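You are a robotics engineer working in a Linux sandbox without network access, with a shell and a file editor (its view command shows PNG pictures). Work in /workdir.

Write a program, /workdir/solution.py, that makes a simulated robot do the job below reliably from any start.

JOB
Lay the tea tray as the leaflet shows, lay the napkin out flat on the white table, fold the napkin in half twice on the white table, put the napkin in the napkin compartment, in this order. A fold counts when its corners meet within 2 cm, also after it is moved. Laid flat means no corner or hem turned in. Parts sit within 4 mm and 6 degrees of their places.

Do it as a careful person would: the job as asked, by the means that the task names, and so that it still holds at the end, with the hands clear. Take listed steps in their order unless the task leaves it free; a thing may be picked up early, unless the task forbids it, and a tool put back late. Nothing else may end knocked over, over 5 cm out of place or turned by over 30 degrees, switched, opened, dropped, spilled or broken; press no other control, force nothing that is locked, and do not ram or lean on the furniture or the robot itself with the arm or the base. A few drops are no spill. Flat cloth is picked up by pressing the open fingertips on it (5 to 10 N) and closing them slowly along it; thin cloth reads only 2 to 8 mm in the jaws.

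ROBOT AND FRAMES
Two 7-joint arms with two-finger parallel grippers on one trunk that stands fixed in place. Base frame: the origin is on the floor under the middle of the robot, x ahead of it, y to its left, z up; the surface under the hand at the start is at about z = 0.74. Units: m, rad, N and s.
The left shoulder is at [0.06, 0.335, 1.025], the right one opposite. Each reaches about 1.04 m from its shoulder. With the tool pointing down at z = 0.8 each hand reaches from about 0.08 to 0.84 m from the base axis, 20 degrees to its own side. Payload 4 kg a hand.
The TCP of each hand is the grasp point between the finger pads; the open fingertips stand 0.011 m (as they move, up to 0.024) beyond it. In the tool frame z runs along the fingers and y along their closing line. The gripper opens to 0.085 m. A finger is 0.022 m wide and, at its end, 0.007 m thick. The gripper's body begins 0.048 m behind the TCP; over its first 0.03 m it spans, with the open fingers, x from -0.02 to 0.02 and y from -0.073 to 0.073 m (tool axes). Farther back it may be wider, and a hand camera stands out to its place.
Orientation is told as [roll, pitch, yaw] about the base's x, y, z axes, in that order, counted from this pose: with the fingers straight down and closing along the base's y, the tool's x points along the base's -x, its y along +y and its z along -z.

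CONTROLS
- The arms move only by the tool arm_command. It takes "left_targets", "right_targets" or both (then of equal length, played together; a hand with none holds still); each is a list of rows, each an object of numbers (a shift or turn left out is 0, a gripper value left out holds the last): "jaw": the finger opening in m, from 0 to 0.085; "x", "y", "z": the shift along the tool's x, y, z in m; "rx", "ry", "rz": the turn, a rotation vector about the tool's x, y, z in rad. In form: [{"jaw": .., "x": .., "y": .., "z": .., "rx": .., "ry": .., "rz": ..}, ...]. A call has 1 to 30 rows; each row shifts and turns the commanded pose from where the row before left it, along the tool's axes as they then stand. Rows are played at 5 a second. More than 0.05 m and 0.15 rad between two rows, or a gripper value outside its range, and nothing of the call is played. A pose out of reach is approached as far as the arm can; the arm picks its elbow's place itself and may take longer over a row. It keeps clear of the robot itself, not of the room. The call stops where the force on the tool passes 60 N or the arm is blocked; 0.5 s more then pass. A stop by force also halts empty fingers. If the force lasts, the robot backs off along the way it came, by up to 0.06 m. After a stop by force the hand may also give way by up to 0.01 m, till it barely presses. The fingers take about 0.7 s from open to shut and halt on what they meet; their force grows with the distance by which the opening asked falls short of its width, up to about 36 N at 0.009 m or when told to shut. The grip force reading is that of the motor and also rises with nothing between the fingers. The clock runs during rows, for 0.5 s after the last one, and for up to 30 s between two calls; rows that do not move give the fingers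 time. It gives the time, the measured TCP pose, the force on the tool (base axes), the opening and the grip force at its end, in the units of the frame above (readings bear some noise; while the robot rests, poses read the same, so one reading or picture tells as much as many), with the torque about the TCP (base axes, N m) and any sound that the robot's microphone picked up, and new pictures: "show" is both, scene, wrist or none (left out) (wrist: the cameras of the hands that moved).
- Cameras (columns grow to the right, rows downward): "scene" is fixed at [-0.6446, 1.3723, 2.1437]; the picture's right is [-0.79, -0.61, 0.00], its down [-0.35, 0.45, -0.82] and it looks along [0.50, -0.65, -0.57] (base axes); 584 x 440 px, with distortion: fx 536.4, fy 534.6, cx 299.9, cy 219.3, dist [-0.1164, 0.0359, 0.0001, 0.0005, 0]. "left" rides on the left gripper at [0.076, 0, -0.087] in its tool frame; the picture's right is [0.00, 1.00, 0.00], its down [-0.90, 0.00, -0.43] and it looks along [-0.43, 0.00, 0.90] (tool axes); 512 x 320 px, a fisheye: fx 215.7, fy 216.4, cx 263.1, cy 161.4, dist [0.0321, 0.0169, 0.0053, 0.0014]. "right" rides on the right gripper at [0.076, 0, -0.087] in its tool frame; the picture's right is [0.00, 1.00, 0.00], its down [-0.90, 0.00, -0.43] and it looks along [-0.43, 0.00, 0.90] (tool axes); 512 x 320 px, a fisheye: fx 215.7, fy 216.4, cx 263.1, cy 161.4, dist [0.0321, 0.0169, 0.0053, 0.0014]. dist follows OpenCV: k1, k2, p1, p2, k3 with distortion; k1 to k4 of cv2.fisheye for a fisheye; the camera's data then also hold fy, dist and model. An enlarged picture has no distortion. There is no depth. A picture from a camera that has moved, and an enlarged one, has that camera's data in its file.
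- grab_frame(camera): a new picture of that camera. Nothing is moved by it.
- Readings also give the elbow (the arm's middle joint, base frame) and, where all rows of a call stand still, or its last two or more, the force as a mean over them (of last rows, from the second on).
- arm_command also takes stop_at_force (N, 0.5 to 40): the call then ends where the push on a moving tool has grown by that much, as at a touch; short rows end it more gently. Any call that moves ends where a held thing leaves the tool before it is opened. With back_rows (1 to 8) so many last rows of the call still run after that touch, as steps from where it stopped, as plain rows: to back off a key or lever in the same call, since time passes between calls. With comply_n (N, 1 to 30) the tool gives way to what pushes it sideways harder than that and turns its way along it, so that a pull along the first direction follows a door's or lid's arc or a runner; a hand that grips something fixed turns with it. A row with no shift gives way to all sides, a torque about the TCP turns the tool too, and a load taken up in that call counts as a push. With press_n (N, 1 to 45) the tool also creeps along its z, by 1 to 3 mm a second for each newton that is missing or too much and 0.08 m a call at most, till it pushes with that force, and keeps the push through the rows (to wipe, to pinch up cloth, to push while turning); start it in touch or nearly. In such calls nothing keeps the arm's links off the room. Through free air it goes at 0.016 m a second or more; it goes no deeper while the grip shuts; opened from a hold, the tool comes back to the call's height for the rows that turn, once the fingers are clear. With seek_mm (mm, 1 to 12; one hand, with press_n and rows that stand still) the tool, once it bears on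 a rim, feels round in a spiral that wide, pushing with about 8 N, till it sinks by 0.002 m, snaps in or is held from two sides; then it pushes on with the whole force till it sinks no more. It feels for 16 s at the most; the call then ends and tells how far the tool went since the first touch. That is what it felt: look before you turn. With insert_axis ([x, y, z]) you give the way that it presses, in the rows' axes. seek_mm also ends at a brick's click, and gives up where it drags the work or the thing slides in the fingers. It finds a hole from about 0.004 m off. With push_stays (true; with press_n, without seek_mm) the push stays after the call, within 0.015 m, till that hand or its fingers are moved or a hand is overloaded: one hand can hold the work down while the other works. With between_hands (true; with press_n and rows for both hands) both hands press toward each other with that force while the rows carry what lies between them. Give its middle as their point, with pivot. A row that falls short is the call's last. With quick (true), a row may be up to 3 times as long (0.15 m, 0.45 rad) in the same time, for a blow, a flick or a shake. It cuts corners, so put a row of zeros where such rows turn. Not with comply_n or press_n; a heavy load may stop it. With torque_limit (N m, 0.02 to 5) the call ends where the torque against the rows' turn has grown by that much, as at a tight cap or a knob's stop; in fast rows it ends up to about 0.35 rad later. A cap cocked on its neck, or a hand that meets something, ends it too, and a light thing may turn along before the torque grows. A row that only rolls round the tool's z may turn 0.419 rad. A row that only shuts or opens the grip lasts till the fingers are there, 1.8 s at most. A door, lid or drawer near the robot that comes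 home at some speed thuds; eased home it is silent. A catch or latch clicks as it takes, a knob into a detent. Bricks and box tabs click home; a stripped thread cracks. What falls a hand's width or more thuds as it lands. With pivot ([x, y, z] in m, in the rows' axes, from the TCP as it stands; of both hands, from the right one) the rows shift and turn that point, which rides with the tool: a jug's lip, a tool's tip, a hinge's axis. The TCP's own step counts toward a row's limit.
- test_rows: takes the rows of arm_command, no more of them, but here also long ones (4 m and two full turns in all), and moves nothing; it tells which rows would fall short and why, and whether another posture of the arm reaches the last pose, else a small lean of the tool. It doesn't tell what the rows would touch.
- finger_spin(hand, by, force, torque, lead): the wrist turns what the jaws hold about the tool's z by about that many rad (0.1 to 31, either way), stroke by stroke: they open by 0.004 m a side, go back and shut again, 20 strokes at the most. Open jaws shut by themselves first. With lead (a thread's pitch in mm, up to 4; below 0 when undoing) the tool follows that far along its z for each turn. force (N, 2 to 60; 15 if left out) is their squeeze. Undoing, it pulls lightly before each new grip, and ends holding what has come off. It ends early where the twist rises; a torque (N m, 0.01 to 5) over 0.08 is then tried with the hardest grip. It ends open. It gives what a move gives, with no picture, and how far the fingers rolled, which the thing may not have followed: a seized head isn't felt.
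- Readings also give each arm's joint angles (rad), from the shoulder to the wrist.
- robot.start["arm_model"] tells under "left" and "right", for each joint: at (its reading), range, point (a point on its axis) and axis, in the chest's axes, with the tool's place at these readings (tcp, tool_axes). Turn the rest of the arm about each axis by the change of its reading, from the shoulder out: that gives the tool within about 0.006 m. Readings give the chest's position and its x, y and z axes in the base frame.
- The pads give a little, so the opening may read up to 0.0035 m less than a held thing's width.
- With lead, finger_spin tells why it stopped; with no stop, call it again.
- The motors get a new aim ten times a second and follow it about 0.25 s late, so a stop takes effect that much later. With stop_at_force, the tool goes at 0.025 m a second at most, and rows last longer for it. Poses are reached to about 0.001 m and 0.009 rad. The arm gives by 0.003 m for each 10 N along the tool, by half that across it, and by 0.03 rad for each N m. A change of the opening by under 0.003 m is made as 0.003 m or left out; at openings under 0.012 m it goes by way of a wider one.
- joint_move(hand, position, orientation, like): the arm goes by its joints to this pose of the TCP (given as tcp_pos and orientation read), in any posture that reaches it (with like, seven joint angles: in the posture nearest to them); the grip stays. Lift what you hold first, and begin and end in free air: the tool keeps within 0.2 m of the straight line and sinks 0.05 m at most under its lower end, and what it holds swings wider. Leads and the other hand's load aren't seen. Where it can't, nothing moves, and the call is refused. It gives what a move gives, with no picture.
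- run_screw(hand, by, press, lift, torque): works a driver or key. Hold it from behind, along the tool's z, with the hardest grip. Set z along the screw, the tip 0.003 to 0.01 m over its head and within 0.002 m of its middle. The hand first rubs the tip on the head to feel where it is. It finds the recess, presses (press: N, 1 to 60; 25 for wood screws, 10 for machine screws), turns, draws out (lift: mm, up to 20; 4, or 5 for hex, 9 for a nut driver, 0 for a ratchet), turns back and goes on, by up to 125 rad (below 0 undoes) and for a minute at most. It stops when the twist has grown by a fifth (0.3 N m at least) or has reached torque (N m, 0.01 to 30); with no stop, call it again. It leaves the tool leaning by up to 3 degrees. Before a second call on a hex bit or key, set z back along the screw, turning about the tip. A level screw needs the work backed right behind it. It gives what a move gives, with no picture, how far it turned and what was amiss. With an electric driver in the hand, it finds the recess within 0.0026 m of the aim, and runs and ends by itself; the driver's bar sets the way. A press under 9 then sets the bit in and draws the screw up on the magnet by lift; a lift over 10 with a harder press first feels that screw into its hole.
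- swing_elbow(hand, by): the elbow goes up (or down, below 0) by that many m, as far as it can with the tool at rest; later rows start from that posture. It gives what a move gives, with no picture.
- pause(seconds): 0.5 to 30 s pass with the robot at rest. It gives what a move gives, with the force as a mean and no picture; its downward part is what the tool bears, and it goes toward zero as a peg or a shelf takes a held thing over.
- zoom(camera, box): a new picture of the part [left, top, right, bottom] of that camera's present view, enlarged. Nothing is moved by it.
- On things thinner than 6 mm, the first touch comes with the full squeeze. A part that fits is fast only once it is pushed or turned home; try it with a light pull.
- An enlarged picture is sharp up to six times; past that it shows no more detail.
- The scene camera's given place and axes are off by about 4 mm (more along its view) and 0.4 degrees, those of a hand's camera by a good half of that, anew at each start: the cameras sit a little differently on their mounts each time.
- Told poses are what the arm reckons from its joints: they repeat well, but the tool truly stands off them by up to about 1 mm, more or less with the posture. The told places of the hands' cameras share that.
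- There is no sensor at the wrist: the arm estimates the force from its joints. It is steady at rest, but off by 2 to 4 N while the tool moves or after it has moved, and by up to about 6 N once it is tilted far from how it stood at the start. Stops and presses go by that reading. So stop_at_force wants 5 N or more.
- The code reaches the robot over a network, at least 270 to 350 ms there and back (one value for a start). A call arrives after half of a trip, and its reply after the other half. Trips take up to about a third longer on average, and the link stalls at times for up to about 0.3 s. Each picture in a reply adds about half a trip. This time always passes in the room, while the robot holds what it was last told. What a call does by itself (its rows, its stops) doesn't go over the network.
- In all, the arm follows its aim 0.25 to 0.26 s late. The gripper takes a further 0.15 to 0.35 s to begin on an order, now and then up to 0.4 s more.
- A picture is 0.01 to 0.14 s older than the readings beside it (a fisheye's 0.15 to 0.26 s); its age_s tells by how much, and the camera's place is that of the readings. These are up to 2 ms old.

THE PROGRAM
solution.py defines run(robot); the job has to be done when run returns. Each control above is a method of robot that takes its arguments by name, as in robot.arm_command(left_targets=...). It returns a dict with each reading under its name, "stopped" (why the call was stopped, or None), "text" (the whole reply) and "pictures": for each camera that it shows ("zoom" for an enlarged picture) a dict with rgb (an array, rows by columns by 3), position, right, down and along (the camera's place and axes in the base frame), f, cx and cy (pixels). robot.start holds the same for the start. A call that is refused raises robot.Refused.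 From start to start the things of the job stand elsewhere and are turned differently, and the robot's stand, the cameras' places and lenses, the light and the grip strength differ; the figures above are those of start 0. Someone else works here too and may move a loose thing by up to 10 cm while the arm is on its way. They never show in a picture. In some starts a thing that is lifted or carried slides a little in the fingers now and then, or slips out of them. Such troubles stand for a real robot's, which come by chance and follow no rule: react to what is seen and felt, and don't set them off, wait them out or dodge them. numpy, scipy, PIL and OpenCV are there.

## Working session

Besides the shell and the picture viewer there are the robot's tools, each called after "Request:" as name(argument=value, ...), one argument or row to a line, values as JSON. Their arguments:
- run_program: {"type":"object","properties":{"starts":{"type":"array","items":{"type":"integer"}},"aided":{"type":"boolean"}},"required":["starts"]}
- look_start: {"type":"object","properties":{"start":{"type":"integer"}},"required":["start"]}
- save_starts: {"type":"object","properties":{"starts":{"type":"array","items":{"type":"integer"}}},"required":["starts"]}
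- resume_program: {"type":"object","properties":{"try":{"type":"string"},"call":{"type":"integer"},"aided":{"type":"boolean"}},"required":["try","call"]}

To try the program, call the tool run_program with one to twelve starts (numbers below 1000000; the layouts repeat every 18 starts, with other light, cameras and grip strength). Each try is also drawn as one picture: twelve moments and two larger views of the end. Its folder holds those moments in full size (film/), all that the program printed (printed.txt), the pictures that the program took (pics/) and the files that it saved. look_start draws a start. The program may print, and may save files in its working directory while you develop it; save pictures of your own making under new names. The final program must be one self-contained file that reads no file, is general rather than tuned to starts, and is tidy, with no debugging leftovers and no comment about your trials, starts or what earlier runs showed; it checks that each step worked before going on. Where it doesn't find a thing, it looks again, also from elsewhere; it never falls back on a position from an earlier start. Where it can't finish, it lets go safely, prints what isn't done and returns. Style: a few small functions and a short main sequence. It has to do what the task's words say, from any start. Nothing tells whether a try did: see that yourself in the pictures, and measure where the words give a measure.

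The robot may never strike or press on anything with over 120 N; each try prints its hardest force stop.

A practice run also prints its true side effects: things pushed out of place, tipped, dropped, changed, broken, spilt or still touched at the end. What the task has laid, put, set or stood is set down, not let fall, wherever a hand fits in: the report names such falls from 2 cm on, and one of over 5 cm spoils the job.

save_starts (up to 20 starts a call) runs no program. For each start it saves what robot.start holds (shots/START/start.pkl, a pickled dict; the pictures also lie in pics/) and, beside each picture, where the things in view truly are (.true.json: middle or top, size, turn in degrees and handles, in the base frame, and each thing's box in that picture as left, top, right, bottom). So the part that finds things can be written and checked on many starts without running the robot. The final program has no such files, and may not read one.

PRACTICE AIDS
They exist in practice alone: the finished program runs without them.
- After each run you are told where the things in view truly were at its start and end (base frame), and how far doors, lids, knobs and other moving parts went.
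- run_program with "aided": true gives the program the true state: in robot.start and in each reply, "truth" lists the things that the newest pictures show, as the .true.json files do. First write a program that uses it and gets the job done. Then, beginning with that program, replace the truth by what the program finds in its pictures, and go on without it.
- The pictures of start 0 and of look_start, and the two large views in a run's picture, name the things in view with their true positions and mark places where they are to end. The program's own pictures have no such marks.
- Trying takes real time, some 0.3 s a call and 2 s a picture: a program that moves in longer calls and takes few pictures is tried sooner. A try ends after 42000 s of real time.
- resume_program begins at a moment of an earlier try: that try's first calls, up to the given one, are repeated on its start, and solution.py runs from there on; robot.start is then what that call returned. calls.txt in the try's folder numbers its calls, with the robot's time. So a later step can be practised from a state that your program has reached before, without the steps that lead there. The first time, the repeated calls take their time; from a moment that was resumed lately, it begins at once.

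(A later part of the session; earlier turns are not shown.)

```bash
cd /workdir; sed -n 1,420p solution.py
```

```text
"""Lays the tea tray, spreads the napkin, folds it twice and puts it in its compartment.

Everything is found in pictures of the hands' cameras, and each step is checked by a picture or by the jaws' opening.
"""
from collections import namedtuple
from itertools import cycle, permutations

import cv2
import numpy as np
from scipy.optimize import least_squares
from scipy.spatial.transform import Rotation

HANDS = ("left", "right")
SIDE = {"left": 1, "right": -1}
SHOULDER = {h: np.array([0.06, 0.335 * SIDE[h], 1.025]) for h in HANDS}
WRIST = 0.31                  # from the TCP to the wrist centre
NEAR, REACH = 0.27, 0.715     # from the shoulder to the wrist centre
TIPS = 0.024                  # from the TCP to the shut fingertips
CAMERA = np.array([0.076, 0, -0.087])
DOWN = np.diag([-1.0, 1.0, -1.0])
POSTURE = [0.1, 0.1, 0.0, 1.5, 0.0, 1.5, 1.5]
TABLE_Z = 0.74
X, Y = np.eye(2)

# Balls (x, y, z, radius in tool axes) that stand for the hand, its camera and the wrist.
HAND_BALLS = np.array([
    [0, 0.02, -0.005, 0.02], [0, -0.02, -0.005, 0.02], [0, 0.04, -0.06, 0.027], [0, -0.04, -0.06, 0.027],
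    [0, 0, -0.11, 0.045], [0, 0, -0.18, 0.048], [0, 0, -0.25, 0.05], [0, 0, -0.31, 0.065],
    [0.076, 0, -0.095, 0.028], [0.06, 0.025, -0.17, 0.03], [0.06, -0.025, -0.17, 0.03], [-0.05, 0, -0.11, 0.025]])

# tilt is a level vector: the way the fingers lean, as long as the angle.
Pose = namedtuple("Pose", "p yaw tilt jaw", defaults=(np.zeros(2), None))


class Setback(Exception):
    """A step did not work; the caller looks again and starts it anew."""


class OutOfReach(Setback):
    """No hand pose was found for a step; nothing has moved."""


# ---------------------------------------------------------------- geometry

def norm(v):
    return np.linalg.norm(v, axis=-1)


def unit(v):
    return np.asarray(v, float) / (norm(v) + 1e-12)


def heading(v):
    return float(np.arctan2(v[1], v[0]))


def toward(angle):
    return np.array([np.cos(angle), np.sin(angle)])


def turned(v, angle):
    return norm(v) * toward(heading(v) + angle)


def wrap(a, middle=0.0, period=2 * np.pi):
    return (a - middle + period / 2) % period - period / 2 + middle


def at(xy, z):
    return np.array([xy[0], xy[1], z])


def shifted(pose, xy=(0, 0), dz=0.0):
    return pose._replace(p=pose.p + at(xy, dz))


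def raised(pose, dz):
    return shifted(pose, dz=dz)


def axes(pose):
    lean = Rotation.from_rotvec([pose.tilt[1], -pose.tilt[0], 0.0])
    return (lean * Rotation.from_euler("z", pose.yaw)).as_matrix() @ DOWN


def posed(p, R, yaw):
    """The pose with these axes, its yaw counted near a given one."""
    pose = Pose(p, 0.0, unit(R[:2, 2]) * np.arctan2(norm(R[:2, 2]), -R[2, 2]))
    return pose._replace(yaw=wrap(-heading((axes(pose).T @ R)[:, 0]), yaw))


def fingertips(pose):
    return pose.p + TIPS * axes(pose)[:, 2]


def leaned(pose, lean):
    """The pose turned about its shut fingertips, so that the fingers lean that much more."""
    R = Rotation.from_rotvec([lean[1], -lean[0], 0.0]).as_matrix() @ axes(pose)
    return posed(fingertips(pose) - TIPS * R[:, 2], R, pose.yaw)._replace(jaw=pose.jaw)


def opened(pose, jaw):
    """The pose with the fingers opened; if one of them lies lower, it stays where it is."""
    R = axes(pose)
    return pose._replace(p=pose.p + R[:, 1] * np.clip(2 * R[2, 1], -1, 1) * jaw / 2 + R[:, 2] * 1.5 * jaw ** 2, jaw=jaw)


def arm_span(hand, pose):
    """From the shoulder to the wrist centre."""
    return pose.p - WRIST * axes(pose)[:, 2] - SHOULDER[hand]


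def mid_yaw(hand, pose):
    """The yaw at which the wrist is in the middle of its range."""
    return heading(arm_span(hand, pose)) + np.pi * SIDE[hand]


def in_reach(hand, pose):
    """The pose, leaned as far as the arm needs to get there."""
    out = unit((pose.p - SHOULDER[hand])[:2])
    while norm(pose.tilt) < 1.3:
        span = norm(arm_span(hand, pose))
        if NEAR <= span <= REACH:
            break
        pose = pose._replace(tilt=pose.tilt + 0.004 * np.sign(span - NEAR) * out)
    return pose


def blend(a, b, s):
    return Pose(*(u + s * (v - u) for u, v in zip(a[:3], b[:3])), b.jaw)


def fingertips_on(xy, z, yaw, pitch, jaw=0.0):
    """The pose that has the lowest edge of the fingertips at a height, the fingers pitched about their closing line."""
    pose = Pose(np.zeros(3), yaw, pitch * toward(yaw))
    return pose._replace(p=at(xy, z + 0.011 * abs(np.sin(pitch))) - (TIPS - 1.5 * jaw ** 2) * axes(pose)[:, 2])


def row_between(a, b):
    R = axes(a)
    step = (*(R.T @ (b.p - a.p)), *Rotation.from_matrix(R.T @ axes(b)).as_rotvec())
    row = dict(zip(("x", "y", "z", "rx", "ry", "rz"), map(float, step)))
    return row if b.jaw is None else {**row, "jaw": float(np.clip(b.jaw, 0, 0.085))}


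def hand_balls(pose):
    return pose.p + HAND_BALLS[:, :3] @ axes(pose).T


def hand_gap(a, b):
    return (norm(hand_balls(a)[:, None] - hand_balls(b)) - HAND_BALLS[:, 3] - HAND_BALLS[:, 3, None]).min()


# ---------------------------------------------------------------- pictures

def project(pic, points):
    """The pixels at which a hand camera's picture shows these points."""
    rays = (points - pic["position"]) @ np.array([pic["right"], pic["down"], pic["along"]]).T
    if pic.get("model") == "fisheye":
        r = norm(rays[..., :2]) + 1e-12
        t = np.arctan2(r, rays[..., 2])
        scale = t * (1 + sum(k * t ** (2 * i + 2) for i, k in enumerate(pic["dist"]))) / r
    else:
        scale = 1 / np.maximum(rays[..., 2], 1e-6)
    return rays[..., :2] * scale[..., None] * [pic["f"], pic.get("fy", pic["f"])] + [pic["cx"], pic["cy"]]


def remounted(pic, mount):
    """The picture, its camera shifted by mount[:3] and turned by mount[3:] in its own axes."""
    R = np.array([pic["right"], pic["down"], pic["along"]]).T
    new_axes = (R @ Rotation.from_rotvec(mount[3:]).as_matrix()).T
    return {**pic, "position": pic["position"] + R @ mount[:3], **dict(zip(("right", "down", "along"), new_axes))}


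def table_colour(rgb, guess, likeness):
    """The colour of the white table in a picture: of what has about the tint of a guess at it."""
    tint = rgb / guess
    grey = rgb[(tint.min(2) > likeness * tint.max(2)) & (rgb.sum(2) > 150)]
    return np.median(grey, 0) if len(grey) > 200 else guess


class Plan:
    """A picture redrawn as a map of a level plane: rows run along x, columns along y."""

    def __init__(self, pic, centre, half, z, res=0.001):
        steps = np.arange(-round(half / res), round(half / res) + 1) * res
        self.res, self.white = res, pic["white"]
        self.xy = np.stack(np.meshgrid(centre[0] + steps, centre[1] + steps, indexing="ij"), -1)
        pixels = project(pic, np.dstack([self.xy, np.full(self.xy.shape[:2], z)]))
        self.rgb = cv2.remap(pic["rgb"], pixels.astype(np.float32), None, cv2.INTER_LINEAR).astype(np.float32)

    def colours(self):
        """The map's colours as parts of the white table's."""
        rgb = cv2.GaussianBlur(self.rgb, (0, 0), 0.7)
        return rgb / table_colour(rgb, self.white, 0.9)


class Shape:
    """The outline of the largest patch that a mask marks in a map."""

    def __init__(self, plan, mask, name):
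        mask = cv2.morphologyEx(mask.astype(np.uint8), cv2.MORPH_OPEN, np.ones((3, 3), np.uint8))
        mask = cv2.morphologyEx(mask, cv2.MORPH_CLOSE, cv2.getStructuringElement(cv2.MORPH_ELLIPSE, (13, 13)))
        contour = max(cv2.findContours(mask, cv2.RETR_EXTERNAL, cv2.CHAIN_APPROX_NONE)[0], key=cv2.contourArea, default=None)
        if contour is None or cv2.contourArea(contour) * plan.res ** 2 < 0.002:
            raise Setback(f"the {name} is not in view")
        self.inside = plan.xy[cv2.drawContours(0 * mask, [contour], -1, 1, -1) > 0]
        self.outline = plan.xy[contour[:, 0, 1], contour[:, 0, 0]]
        self.centre = self.inside.mean(0)
        self.cell = plan.res ** 2
        self.area = len(self.inside) * self.cell

    def corners(self):
        """Where the lines along the four sides meet, in order round the shape."""
        corners = cv2.boxPoints(cv2.minAreaRect(self.outline.astype(np.float32))).astype(float)
        for _ in range(2):
            lines = []
            for a, b in zip(corners, np.roll(corners, -1, 0)):
                way = unit(b - a)
                across = np.array([-way[1], way[0]])
                s, t = (self.outline - a) @ way, (self.outline - a) @ across
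                on_side = (abs(t) < 0.03) & (s > 0.02) & (s < norm(b - a) - 0.02)
                slope, shift = np.polyfit(s[on_side], t[on_side], 1) if on_side.sum() > 20 else (0, 0)
                lines.append((across - slope * way, (across - slope * way) @ a + shift))
            corners = np.array([np.linalg.solve([m[0], n[0]], [m[1], n[1]]) for m, n in zip(lines[-1:] + lines, lines)])
        return corners

    def sides(self):
        return norm(self.corners() - np.roll(self.corners(), 1, 0))

    def farthest(self, way):
        return self.outline[np.argmax(self.outline @ way)]

    def misfit(self, side):
        """How far the outline is from a square with this side: at its corners, along its sides and in its size."""
        corners = self.corners()
        return (max(norm(self.outline - c).min() for c in corners),
                max(abs(cv2.pointPolygonTest(corners.astype(np.float32), tuple(p), True)) for p in self.outline[::5]),
                abs(self.sides() - side).max())

    def middle_line(self, way):
        """The middles of the two opposite sides that lie most nearly along way from each other, the leading one first."""
        corners = self.corners()
        middles = (corners + np.roll(corners, 1, 0)) / 2
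        k = np.argmax([unit(m - corners.mean(0)) @ way for m in middles])
        return middles[k], middles[k - 2]


# ---------------------------------------------------------------- the robot

class Rig:
    """Moves the hands through poses and takes their pictures."""

    def __init__(self, robot):
        self.robot = robot
        self.last = robot.start
        self.mount = {h: np.zeros(6) for h in HANDS}
        self.white = {h: np.full(3, 150.0) for h in HANDS}

    def pose(self, hand):
        R = Rotation.from_euler("xyz", self.last[hand + "_orientation"]).as_matrix() @ DOWN
        pose = posed(np.array(self.last[hand + "_tcp_pos"], float), R, 0.0)
        return pose._replace(yaw=wrap(pose.yaw, mid_yaw(hand, pose) - SIDE[hand] * self.last[hand + "_joint angles"][6]))

    def width(self, hand):
        return self.last[hand + "_gripper_width"]

    def settle(self, leeway=0.0):
        """Bring the arms into their usual posture, elbows up and wrists unwound, unless they are that near it.
        An upper arm that leans back may turn over at the shoulder."""
        for hand in ("right", "left"):
            s, joints = SIDE[hand], np.array(self.last[hand + "_joint angles"])
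            if joints[1] < 0 or abs(joints - POSTURE)[:6].max() >= leeway:
                try:
                    self.last = self.robot.joint_move(hand=hand, position=[0.41, 0.30 * s, 1.10], orientation=[0.0, 0.0, s * np.pi / 2], like=POSTURE)
                except self.robot.Refused as refusal:
                    print("Settling the arms:", refusal)

    def tuck_elbow(self):
        """Bring the right elbow up if it has swung out toward the wall."""
        elbow = self.last["right_elbow"] - SHOULDER["right"]
        outward = unit(np.cross(arm_span("right", self.pose("right")), [0, 0, 1]))
        if elbow[1] < -0.05 and elbow @ outward > 0.07:
            try:
                self.last = self.robot.swing_elbow(hand="right", by=0.15)
            except self.robot.Refused as refusal:
                print("Raising the elbow:", refusal)

    def rows(self, ways, step):
        """Rows that take the hands through their ways of poses, in step with each other."""
        now = {h: self.pose(h) for h in ways}
        rows = {h: [] for h in ways}
        for goals in zip(*ways.values()):
            goals = {h: in_reach(h, g) for h, g in zip(ways, goals)}
            count = int(max(norm(g.p - now[h].p) / step for h, g in goals.items())) + 1
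            while True:
                stops = {h: [now[h]] + [in_reach(h, blend(now[h], g, (k + 1) / count)) for k in range(count)] for h, g in goals.items()}
                new = {h: [row_between(a, b) for a, b in zip(s, s[1:])] for h, s in stops.items()}
                turn = max(max(norm([r["rx"], r["ry"], r["rz"]]) for n in new.values() for r in n),
                           max(abs(g.yaw - now[h].yaw) / count for h, g in goals.items()))
                if turn < 0.145 or count > 90:
                    break
                count = max(count + 1, int(count * turn / 0.145))
            for h in ways:
                rows[h] += new[h]
            now = goals
        return rows

    def play(self, rows, **options):
        """Play rows; tells why they were stopped, if they were."""
        for i in range(0, max(map(len, rows.values())), 30):
            if "right" in rows:
                self.tuck_elbow()
            try:
                self.last = self.robot.arm_command(**{h + "_targets": r[i:i + 30] for h, r in rows.items()}, **options)
            except self.robot.Refused as refusal:
                return str(refusal)
            if self.last["stopped"]:
                break
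        return self.last["stopped"]

    def attempt(self, ways, step=0.047, **options):
        return self.play(self.rows(ways, step), **options)

    def move(self, ways, step=0.047):
        """Go all the way, or raise a Setback."""
        stopped = self.attempt(ways, step)
        if stopped:
            raise Setback(stopped)
        for hand, way in ways.items():
            if norm(self.pose(hand).p - way[-1].p) > 0.02:
                raise Setback(f"the {hand} hand did not get to its place")

    def go(self, hand, *way, step=0.047):
        self.move({hand: way}, step)

    def look(self, hand, centre, half):
        """An enlarged picture of what lies within half of a point. A wide one also tells the table's colour."""
        pose = self.pose(hand)
        R = axes(pose)
        lens = dict(position=pose.p + R @ CAMERA, right=R[:, 1], down=R @ [-0.902, 0, -0.431], along=R @ [-0.431, 0, 0.902],
                    f=215.7, cx=263.1, cy=161.4, model="fisheye", dist=[0.0321, 0.0169, 0.0053, 0.0014])
        pixels = project(lens, centre + half * np.array([at(toward(a), 0) for a in np.arange(16) * np.pi / 8]))
        box = np.clip([*pixels.min(0), *pixels.max(0)], 0, [512, 320, 512, 320])
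        if min(box[2:] - box[:2]) < 20:
            raise Setback(f"the {hand} camera looks the wrong way")
        pic = self.robot.zoom(camera=hand, box=[int(b) for b in box])["pictures"]["zoom"]
        if half > 0.28:
            self.white[hand] = table_colour(pic["rgb"], np.full(3, 150.0), 0.72)
        return remounted({**pic, "white": self.white[hand]}, self.mount[hand])

    def calibrate(self, hand, centre, half, shape):
        """Work out how the camera sits on the hand from three views of a thing with four corners; tells these, the near right one first."""
        pictures, seen = [], []
        for quarters, height in ((3, 0.34), (2, 0.42), (1, 0.34)):
            self.go(hand, viewpoint(hand, centre, height, SIDE[hand] * quarters * np.pi / 2))
            self.mount[hand] = np.zeros(6)
            pictures.append(self.look(hand, centre, half))
            corners = shape(Plan(pictures[-1], centre, half, centre[2])).corners()
            seen.append(corners[np.argsort([wrap(heading(c - centre[:2])) for c in corners])])

        def pixels(pic, corners):
            return project(pic, np.c_[corners.reshape(4, 2), np.full(4, centre[2])]).ravel()

        def errors(v):
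            return np.concatenate([150 * v[:6]] + [pixels(remounted(p, v[:6]), v[6:]) - pixels(p, c) for p, c in zip(pictures, seen)])

        best = least_squares(errors, np.r_[np.zeros(6), seen[1].ravel()], loss="soft_l1").x
        self.mount[hand] = best[:6]
        return best[6:].reshape(4, 2)


def viewpoint(hand, xy, height, yaw=None):
    """The pose that holds the camera over a point, with the open fingers as far out of the way as the arm's reach allows."""
    out = unit(xy[:2] - SHOULDER[hand][:2])
    yaw = heading(out) + np.pi * SIDE[hand] if yaw is None else yaw
    for lean in np.arange(0, 1.0, 0.02):
        pose = Pose(np.zeros(3), yaw, lean * out - 0.17 * toward(yaw), 0.085)
        pose = pose._replace(p=at(xy, TABLE_Z + height) - axes(pose) @ CAMERA)
        if norm(arm_span(hand, pose)) < REACH:
            break
    return pose


# ---------------------------------------------------------------- seeing the tray and its parts

FLOOR_Z, RIM_Z = TABLE_Z + 0.006, TABLE_Z + 0.016
TRAY, COMPARTMENT = np.array([0.335, 0.24]), np.array([0.198, 0.224])

# place: from the tray's middle, as the leaflet shows it; on: the part beneath; seat: how high the foot then stands over the tray's floor.
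# grip: the width that is gripped, and the fingertips' height over the foot. sag: how far it may slide down in the fingers.
# rings: edges (height, radius, how far a spout stands out). bands: looks (colour, height, radii, weight).
Part = namedtuple("Part", "name radius height place on seat grip sag rings bands")
PARTS = [
    Part("coaster", 0.029, 0.016, (0.103, -0.0725), None, 0.0, (0.058, 0.003), 0.013, [(0.015, 0.0288, 0)],
         [("wood", 0.016, 0.013, 0.027, 1), ("wood", 0.016, 0.032, 0.036, -1), ("red", 0.016, 0, 0.016, -4)]),
    Part("teacup", 0.0275, 0.066, (0.103, -0.0725), "coaster", 0.009, (0.054, 0.036), 0.018, [(0.0655, 0.0271, 0), (0.0655, 0.0246, 0)],
         [("green", 0.066, 0.0245, 0.0272, 1.2), ("green", 0.066, 0, 0.022, -2)]),
    Part("teacup cover", 0.028, 0.027, (0.103, -0.0725), "teacup", 0.068, (0.015, 0.017), 0.01, [(0.009, 0.0279, 0), (0.0265, 0.0075, 0)],
         [("wood", 0.011, 0.016, 0.026, 0.5), ("wood", 0.011, 0.032, 0.036, -0.5), ("red", 0.027, 0, 0.006, 0.5), ("red", 0.011, 0.016, 0.026, -1)]),
    Part("sugar pot", 0.025, 0.042, (0.103, 0.0035), None, 0.0, (0.05, 0.014), 0.018, [(0.0415, 0.0249, 0), (0.0415, 0.0223, 0)],
         [("blue", 0.042, 0.022, 0.025, 1.2), ("blue", 0.042, 0, 0.02, -2)]),
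    Part("sugar pot lid", 0.025, 0.027, (0.103, 0.0035), "sugar pot", 0.035, (0.015, 0.017), 0.01, [(0.009, 0.0248, 0), (0.0265, 0.0075, 0)],
         [("blue", 0.011, 0, 0.023, 1), ("blue", 0.011, 0.029, 0.033, -1)]),
    Part("creamer", 0.022, 0.052, (0.1034, 0.074), None, 0.0, (0.04, 0.01), 0.034, [(0.052, 0.018, 0.0054), (0.052, 0.0163, 0.0054), (0.045, 0.0139, 0.001)],
         [("light", 0.052, 0.0145, 0.0175, 1.3), ("light", 0.04, 0, 0.01, -1.3), ("odd", 0.052, 0, 0.03, -3)]),
]

# Where a part stands: its middle, the height of its foot and the heading of its spout.
Stand = namedtuple("Stand", "xy z spout", defaults=(TABLE_Z, 0.0))


def tints(plan):
    """How much each spot of a map looks like each of the parts' colours."""
    r, g, b = plan.colours().transpose(2, 0, 1)
    warm, reddish = b < 0.75 * r, g - b < 0.52 * (r - b)
    green, blue = g > 1.05 * np.maximum(r, b) + 0.01, b > 1.12 * r + 0.02
    return dict(wood=warm & ~reddish, red=warm & reddish, green=green, blue=blue & ~green,
                light=np.minimum(np.minimum(r, b), 1.15), odd=green | blue | (warm & ~reddish) | (g < 0.12))
```

```bash
cd /workdir; sed -n 420,800p solution.py
```

```text
def tray_shape(plan):
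    return Shape(plan, tints(plan)["red"], "tea tray")


def spot_part(pic, part, centre, half, z):
    """Where near centre a picture looks most like a part whose foot is at z, and how much (1 at best)."""
    plans = {height: Plan(pic, centre, half + 0.036, z + height) for height in {band[1] for band in part.bands}}
    radii = 0.001 * np.hypot(*np.mgrid[-36:37, -36:37])
    likeness = 0
    for colour, height, inner, outer, weight in part.bands:
        band = (radii >= inner) & (radii <= outer)
        likeness = likeness + weight * cv2.filter2D(tints(plans[height])[colour].astype(np.float32), -1, band / band.sum())[36:-36, 36:-36]
    best = np.unravel_index(np.argmax(likeness), likeness.shape)
    return float(likeness[best]), plans[height].xy[36:-36, 36:-36][best]


def fit_rings(pic, part, stand):
    """The stand near this one at which the part's edges show the most contrast."""
    image = cv2.GaussianBlur(pic["rgb"].astype(np.float32), (0, 0), 1.0)
    angles = np.arange(-np.pi, np.pi, np.pi / 90)

    def contrast(tries):
        total = 0
        for height, radius, spout in part.rings:
            sides = []
            for off in (-0.0006, 0.0006):
                reach = radius + spout * np.exp(-(angles / 0.335) ** 2) + off
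                ring = tries[:, None, :2] + reach[:, None] * np.moveaxis(toward(angles + tries[:, 2:]), 0, -1)
                pixels = project(pic, np.dstack([ring, np.full(ring.shape[:2], stand.z + height)]))
                sides.append(cv2.remap(image, pixels.astype(np.float32), None, cv2.INTER_LINEAR))
            total = total + np.sqrt(norm(sides[0] - sides[1])).mean(1) * np.sqrt(radius)
        return total

    best = np.array([*stand.xy, stand.spout])
    spouted = any(ring[2] for ring in part.rings)
    for shift, turn in ((0.007, 0), (0.0007, np.pi), (0.001, 0.12), (0.0003, 0.03)):
        shifts = np.linspace(-shift, shift, 21 if turn == 0 else 5)
        turns = np.linspace(-turn, turn, 91 if turn > 1 else 13) if spouted and turn else [0.0]
        tries = best + np.stack(np.meshgrid(shifts, shifts, turns), -1).reshape(-1, 3)
        best = tries[np.argmax(contrast(tries))]
    return Stand(best[:2], stand.z, best[2])


# ---------------------------------------------------------------- laying the tray

PITCHES, YAWS = np.radians(np.arange(-32, 33, 4)), np.radians(np.arange(-400, 41, 10))
SPOUT = np.pi / 2             # the heading of the creamer's spout on the tray, as the leaflet shows it


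def grip_on(part, stand, yaw, pitch):
    width, height = part.grip
    return fingertips_on(stand.xy, stand.z + height, yaw, pitch, width)._replace(jaw=width + 0.016)


def gripper_balls(pose):
    """Balls (x, y, z, radius) that stand for the whole hand with its fingers."""
    half, tip = pose.jaw / 2, TIPS - 1.5 * pose.jaw ** 2
    finger = np.array([[x, half + 0.004, tip - 0.004, 0.005] for x in (-0.007, 0.007)] + [[x, half + 0.006, tip - 0.02, 0.007] for x in (-0.006, 0.006)]
                      + [[0, half + 0.012, tip - 0.04, 0.015], [0, half / 2 + 0.032, -0.05, 0.022]])
    balls = np.vstack([finger, finger * [1, -1, 1, 1], HAND_BALLS[4:]])
    return np.c_[pose.p + balls[:, :3] @ axes(pose).T, balls[:, 3]]


def clearance(balls, blocks):
    """The least gap between balls and blocks (x, y, half length, half width, rounding, top)."""
    aside = norm(np.maximum(abs(balls[:, None, :2] - blocks[:, :2]) - blocks[:, 2:4], 0)) - blocks[:, 4]
    above = balls[:, None, 2] - blocks[:, 5]
    return (np.where(above > 0, np.hypot(np.maximum(aside, 0), above), aside) - balls[:, 3:]).min()


class Tray:
    """Finds the tray and lays it with the right hand."""

    def __init__(self, rig):
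        self.rig, self.stands, self.laid = rig, {}, set()
        self.find()

    def look(self, xy, height, half, over=None):
        self.rig.settle(1.6)
        self.rig.go("right", viewpoint("right", xy if over is None else over, height, -np.pi if half > 0.2 else None))
        return self.rig.look("right", at(xy, RIM_Z), half)

    def find(self):
        """Look for the tray from place to place, and measure it from three sides."""
        for xy in np.array([[0.52, -0.16], [0.55, 0.05], [0.5, -0.3]]):
            try:
                shape = tray_shape(Plan(self.look(xy, 0.46, 0.33), xy, 0.33, RIM_Z))
                if abs(shape.area / TRAY.prod() - 1) < 0.2:
                    corners = self.rig.calibrate("right", at(shape.centre, RIM_Z), 0.22, tray_shape)
                    self.xy, self.yaw = corners.mean(0), heading(corners[1] + corners[2] - corners[0] - corners[3])
                    return
            except Setback as setback:
                print("Looking for the tray:", setback)
        raise Setback("the tea tray was not found")

    def measure(self):
        """Look whether the tray has been shifted, and with it the parts that stand on it."""
        pic = self.look(self.xy, 0.45, 0.26, self.xy + [0.04, -0.02])
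        shape = tray_shape(Plan(pic, self.xy, 0.29, RIM_Z))
        if norm(shape.corners().mean(0) - self.xy) > 0.005:
            old_xy, old_yaw = self.xy, self.yaw
            self.find()
            for name, stand in self.stands.items():
                if stand.z > TABLE_Z:
                    self.stands[name] = stand._replace(xy=self.xy + turned(stand.xy - old_xy, self.yaw - old_yaw))
        return pic

    def compartment(self):
        return self.xy + turned(-0.06 * X, self.yaw)

    def level_at(self, xy):
        return FLOOR_Z if all(abs(xy - self.xy) < TRAY / 2) else TABLE_Z

    def survey(self, wanted):
        """Find the parts that are still to be laid, from more and more places till the wanted one is seen."""
        found = {part.name: (0.6, None) for part in PARTS if part.name not in self.laid}
        for offset in (None, (0.06, -0.24), (0.2, -0.25), (-0.08, -0.28), (0.0, 0.2)):
            centre = self.xy + (offset or 0)
            pic = self.look(centre, 0.46, 0.33) if offset else self.measure()
            for part in PARTS:
                if part.name in found:
                    found[part.name] = max(found[part.name], spot_part(pic, part, centre, 0.29, TABLE_Z), key=lambda f: f[0])
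            if offset and min(score for score, _ in found.values()) > 0.7:
                break
        self.stands.update({name: Stand(xy, self.level_at(xy)) for name, (_, xy) in found.items() if xy is not None})
        if found[wanted.name][1] is None:
            raise Setback(f"the {wanted.name} was not found")

    def recognise(self, pic, part, stand):
        score, xy = spot_part(pic, part, stand.xy, 0.03, stand.z)
        if score < 0.55:
            raise Setback(f"the {part.name} is not where it was")
        return fit_rings(pic, part, stand._replace(xy=xy))

    def locate(self, part):
        """Measure a part from right above it."""
        stand = self.stands[part.name]
        over = np.maximum(stand.xy, self.xy + [-1, -0.38])
        self.stands[part.name] = self.recognise(self.look(stand.xy, 0.29, 0.08, over), part, stand)
        return self.stands[part.name]

    def goal(self, part):
        xy = self.xy + turned(part.place, self.yaw)
        return Stand((xy + self.stands[part.on].xy) / 2 if part.on else xy, FLOOR_Z + part.seat, self.yaw + SPOUT)

    def blocks(self, moving):
        """What is in the way of a part: the other parts, the tray's rims, and the wall at the table's end."""
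        others = [(*self.stands[p.name].xy, 0, 0, p.radius, self.stands[p.name].z + p.height) for p in PARTS if p is not moving and p.name in self.stands]
        rims = [(*(self.xy + x * X), 0, TRAY[1] / 2, 0.004, RIM_Z + 0.002) for x in (-0.1635, 0.043, 0.1635)]
        rims += [(*(self.xy + y * Y), TRAY[0] / 2, 0, 0.004, RIM_Z + 0.002) for y in (-0.116, 0.116)]
        return np.array(others + rims + [(*(self.xy - 0.99 * Y), 1, 0, 0.5, 3)])

    def choose_grip(self, part, stand, goal):
        """The poses in which to take a part and to set it down: clear of all else, and as upright as reach allows.
        Behind the tray the leaflet may stand close to a part's left."""
        blocks, spouted = self.blocks(part), part.rings[0][2] > 0
        turn = wrap(goal.spout - stand.spout) if spouted else 0.0

        def cost(where, yaw, pitch):
            pose = grip_on(part, where, yaw, pitch)
            if abs(yaw - mid_yaw("right", pose)) > 2.7 or not NEAR < norm(arm_span("right", pose)) < REACH - 0.003:
                return np.inf
            on_spout = spouted and abs(np.sin(yaw - where.spout)) > 0.7
            balls = gripper_balls(pose)
            leaflet = np.array([[*(where.xy + [0.2, 0.25]), 0.2, 0.2, 0, TABLE_Z + 0.12]])
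            by_leaflet = all(where.xy - self.xy > [0.17, -0.3]) * max(0, 0.012 - clearance(balls, leaflet))
            return 2 * on_spout + 100 * max(0, 0.012 - clearance(balls, blocks)) + 10 * by_leaflet + abs(pitch) / 2

        takes = np.array([[cost(stand, yaw, pitch) for yaw in YAWS] for pitch in PITCHES])
        puts = np.array([[cost(goal, yaw + turn, pitch) for yaw in YAWS] for pitch in PITCHES])
        apart = YAWS - YAWS[:, None]
        total = takes[:, :, None] + puts[:, None] + 0.03 * abs(apart + turn) + np.where(spouted & (abs(wrap(apart)) > 0.01), np.inf, 0)
        if not np.isfinite(total.min()):
            raise Setback(f"the {part.name} is out of reach")
        k, i, j = np.unravel_index(np.argmin(total), total.shape)
        return grip_on(part, stand, YAWS[i], PITCHES[k]), grip_on(part, goal, YAWS[j] + turn, PITCHES[k])

    def route(self, part, stand, goal, take, put):
        """Poses that carry a part low over the table and round the tall things, and turn it over the empty compartment.
        They leave room for the part to sag in the fingers."""
        pitch = take.tilt @ toward(take.yaw)
        lane = at((self.xy[0] - 0.02, goal.xy[1]), put.yaw)
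        knots = [at(stand.xy, take.yaw), at(np.minimum(stand.xy, [self.xy[0] + 0.12, 1]), take.yaw), at(lane, take.yaw), lane, at(goal.xy, put.yaw)]
        if norm(goal.xy - stand.xy) < 0.02 and abs(put.yaw - take.yaw) < 0.5:
            knots = [knots[0], knots[-1]]
        stops = np.vstack([np.linspace(a, b, 2 + int(norm((b - a) / [0.022, 0.022, 0.14])))[1:] for a, b in zip(knots[:1] + knots, knots)])
        blocks, feet = self.blocks(part), []
        for *xy, yaw in stops:
            ring = np.array([[*(xy + part.radius * toward(a)), TABLE_Z - part.sag, 0] for a in np.arange(12) * np.pi / 6])
            balls = np.vstack([ring, gripper_balls(grip_on(part, Stand(xy), yaw, pitch)._replace(jaw=part.grip[0]))])
            feet.append(next((up for up in np.arange(0.028, 0.15, 0.004) if clearance(balls + [0, 0, up, 0], blocks) > 0.008), 0.15))
        feet[-1] = max(feet[-1], goal.z - TABLE_Z + part.sag + 0.008)
        steps = np.arange(len(feet))
        feet = np.max(feet - 0.025 * np.maximum(abs(steps - steps[:, None]) - 1, 0), axis=1)
        return [grip_on(part, Stand(stop[:2], TABLE_Z + up), stop[2], pitch)._replace(jaw=None) for stop, up in zip(stops, feet)]

    def holds(self, part):
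        return abs(self.rig.width("right") - part.grip[0] + 0.001) < 0.006

    def take(self, part, stand, grip):
        rig = self.rig
        hover = raised(grip, part.height - part.grip[1] + 0.02)._replace(jaw=2 * part.radius + 0.016)
        rig.go("right", raised(hover, max(0, TABLE_Z + 0.15 - hover.p[2])), hover)
        if norm(self.recognise(rig.look("right", at(stand.xy, stand.z + part.height), 0.05), part, stand).xy - stand.xy) > 0.007:
            raise Setback(f"the {part.name} has been moved")
        if rig.attempt({"right": [grip]}, step=0.01, stop_at_force=12):
            raise Setback(f"the fingers met something on the way to the {part.name}")
        rig.play({"right": [{"jaw": part.grip[0] + 0.004}, {"jaw": 0.0}, {"jaw": 0.0}]})
        if not self.holds(part):
            raise Setback(f"the {part.name} is not in the fingers")

    def set_down(self, part, grip):
        """Lower a part till it bears on something, and let it go."""
        rig = self.rig
        rig.go("right", raised(grip, min(part.sag + 0.01, rig.pose("right").p[2] - grip.p[2]))._replace(jaw=None), step=0.02)
        rig.attempt({"right": [raised(grip, -0.008)._replace(jaw=None)]}, step=0.0015, stop_at_force=6)
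        self.withdraw(grip.jaw)

    def withdraw(self, jaw):
        rig = self.rig
        rig.play({"right": [{"jaw": jaw}, {"jaw": jaw}]})
        rig.attempt({"right": [raised(rig.pose("right"), max(0.05, TABLE_Z + 0.16 - rig.pose("right").p[2]))]})

    def bring(self, part, stand, goal):
        take, put = self.choose_grip(part, stand, goal)
        route = self.route(part, stand, goal, take, put)
        carrying = False
        self.rig.settle(1.6)
        try:
            self.take(part, stand, take)
            carrying = True
            self.rig.go("right", *route, step=0.025)
            self.set_down(part, put)
        except Setback:
            if carrying and self.holds(part):
                self.rig.attempt({"right": [raised(self.rig.pose("right"), 0.05), raised(take, 0.12)._replace(jaw=None)]})
                self.set_down(part, take)
            else:
                self.withdraw(take.jaw)
            raise
        self.stands[part.name] = goal

    def misplaced(self, part, leeway):
        stand, goal = self.locate(part), self.goal(part)
        askew = abs(wrap(stand.spout - goal.spout)) if part.rings[0][2] else 0.0
        return max(norm(stand.xy - goal.xy) / 0.004, askew / np.radians(6)) > leeway

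    def lay(self, part):
        """Bring a part to its place, and again till it is seen to sit there. One that was laid before is only checked, if it still does."""
        lost = part.name not in self.laid
        leeway = 0.4 if lost else 1.25 if part.on else 0.85
        self.laid.discard(part.name)
        for _ in range(9):
            try:
                if lost:
                    self.survey(part)
                if not self.misplaced(part, leeway):
                    self.laid.add(part.name)
                    return
                self.bring(part, self.stands[part.name], self.goal(part))
                self.measure()
                lost, leeway = False, min(leeway + 0.1, 0.9)
            except Setback as setback:
                print(f"Laying the {part.name}:", setback)
                lost = True
        raise Setback(f"the {part.name} could not be laid")


# ---------------------------------------------------------------- seeing the napkin

NAPKIN = 0.274                # the length of a hem
STRIPE = 0.0048               # the width of the check's white stripes

Tip = namedtuple("Tip", "xy inward angle")
Hem = namedtuple("Hem", "left right inward")
Corner = namedtuple("Corner", "xy inward gap")


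class Cloth(Shape):
    """The napkin's outline in a map of the table."""

    def __init__(self, plan):
        r, g, b = plan.colours().transpose(2, 0, 1)
        super().__init__(plan, (b < 0.83 * r) & (g - b > 0.58 * (r - b)) & (g - b < 0.9 * (r - b)) & (r > 0.25), "napkin")
        self.plan, self.whiteness = plan, b / (r + 1e-6)
        self.share = self.area / NAPKIN ** 2

    def tip_at(self, xy, radius=0.03):
        near = self.inside[norm(self.inside - xy) < radius]
        return Tip(xy, unit(near.mean(0) - xy), 2 * len(near) * self.cell / radius ** 2)

    def tips(self):
        """The outline's outer bends, the sharpest first."""
        hull = cv2.convexHull(self.outline.astype(np.float32))[:, 0].astype(float)
        tips = []
        for tip in sorted(map(self.tip_at, hull), key=lambda t: t.angle):
            if all(norm(tip.xy - t.xy) > (0.04 if t.angle < 1.8 else 0.02) for t in tips):
                tips.append(tip)
        return tips

    def tip_far_from(self, xy):
        return self.tip_at(self.outline[np.argmax(norm(self.outline - xy))])

    def hems(self):
        """Pairs of tips that may have a hem between them, each with how unlike a whole hem they look."""
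        hems = []
        for a, b in permutations([t for t in self.tips() if 0.6 < t.angle < 2.6], 2):
            along, length = unit(a.xy - b.xy), norm(a.xy - b.xy)
            inward = np.array([along[1], -along[0]])
            inward *= np.sign((self.centre - a.xy) @ inward)
            beyond = -((self.outline - a.xy) @ inward).min()
            if 0.2 < length < 0.31 and beyond < 0.025 and -0.5 < heading(along) < 2.4 and b.xy[1] < max(0.3, a.xy[1] - 0.1):
                hems.append((abs(a.angle - 1.57) + abs(b.angle - 1.57) + abs(length - NAPKIN) / 0.04 + beyond / 0.03, Hem(a.xy, b.xy, inward)))
        return hems

    def corner(self, xy, inward):
        """Where the hems meet near a point, and how far short of that the cloth ends."""
        sides = np.array([toward(heading(inward) + turn) for turn in (np.pi / 4, -np.pi / 4)])
        near = (self.outline[norm(self.outline - xy) < 0.06] - xy) @ sides.T
        hems = [near[(near[:, 1 - k] > 0.025) & (abs(near[:, k]) < 0.018), k] for k in (0, 1)]
        meet = np.array([np.median(hem) if len(hem) > 4 else 0.0 for hem in hems])
        on_diagonal = (near - meet)[abs((near - meet) @ [1, -1]) < 0.0042]
        return Corner(xy + meet @ sides, inward, on_diagonal.sum(1).min(initial=0.06) / np.sqrt(2))

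    def whiteness_at(self, points):
        cells = np.round((points - self.plan.xy[0, 0]) / self.plan.res).astype(int).clip(0, len(self.whiteness) - 1)
        return self.whiteness[cells[..., 0], cells[..., 1]]

    def striped_hem(self, along):
        """Of the two hems that run this way, one has a white stripe of its own: the way from the middle to that one."""
        rim = self.outline[abs((self.outline - self.centre) @ along) < 0.05]
        across = turned(along, np.pi / 2)
        return max((across, -across), key=lambda out: np.median(self.whiteness_at(rim[(rim - self.centre) @ out > 0] - 0.003 * out)))

    def middle_thread(self, way, inset):
        """Two points on the thread that halves the napkin, just inside its edges and the one along way first.
        That thread runs beside the middle stripe, on the side of the striped hem."""
        ends = self.middle_line(way)
        along = unit(ends[0] - ends[1])
        across = self.striped_hem(along)
        offsets, points = np.linspace(-0.016, 0.016, 65), []
        for xy in (ends[0] - inset * along, ends[1] + inset * along):
            patch = xy + offsets[:, None, None] * across + 1.25 * offsets[16:-16, None] * along
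            profile = np.convolve(np.median(self.whiteness_at(patch), 1), np.hanning(15), "same")
            points.append(xy + (offsets[np.argmax(profile)] + STRIPE / 2) * across)
        return points

    def overhang(self, way):
        """For layers that run along way from a crease: how far the longest reaches past half a hem."""
        corners = self.corners()
        a, b = corners[np.argsort(corners @ way)[:2]]
        out = unit([(a - b)[1], (b - a)[0]])
        return abs((self.outline - a) @ out).max() - NAPKIN / 2

    def corner_near(self, xy, out):
        """The corner that points along out: between the outline's tip and where the two hems would meet."""
        sides = np.array([toward(heading(out) + turn) for turn in (np.pi / 4, -np.pi / 4)])
        near = self.outline[norm(self.outline - xy) < 0.045]
        if not len(near):
            raise Setback("a corner of the napkin is not where it was")
        tip = near[np.argmax(near @ out)]
        return (tip + (near[norm(near - tip) < 0.025] @ sides.T).max(0) @ sides) / 2


def table_edge(plan):
    """The x at which the white table begins in a map: the farthest line along which the colour changes."""
    change = norm(np.median(np.gradient(cv2.GaussianBlur(plan.rgb, (0, 0), 1.5), axis=0), 1))
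    last = np.flatnonzero(change >= min(5, 0.3 * change.max()))[-1]
    return plan.xy[np.argmax(change * (abs(np.arange(len(change)) - last) < 8)), 0, 0]


# ---------------------------------------------------------------- handling the napkin

ONE_LAYER, FIRM, TWO_LAYERS = 0.0011, 0.00125, 0.0026   # the least that the jaws read on one layer, on a firm pinch of it and on two
STILL = {"z": 1e-4}
SPREAD_TRIES = 44

# A place to touch: the heading of the closing line, the turn or the slide that is to follow, and how far the closing line may be off.
Spot = namedtuple("Spot", "xy closing turn slide leeway", defaults=(0.0, np.zeros(2), 0.3))
```

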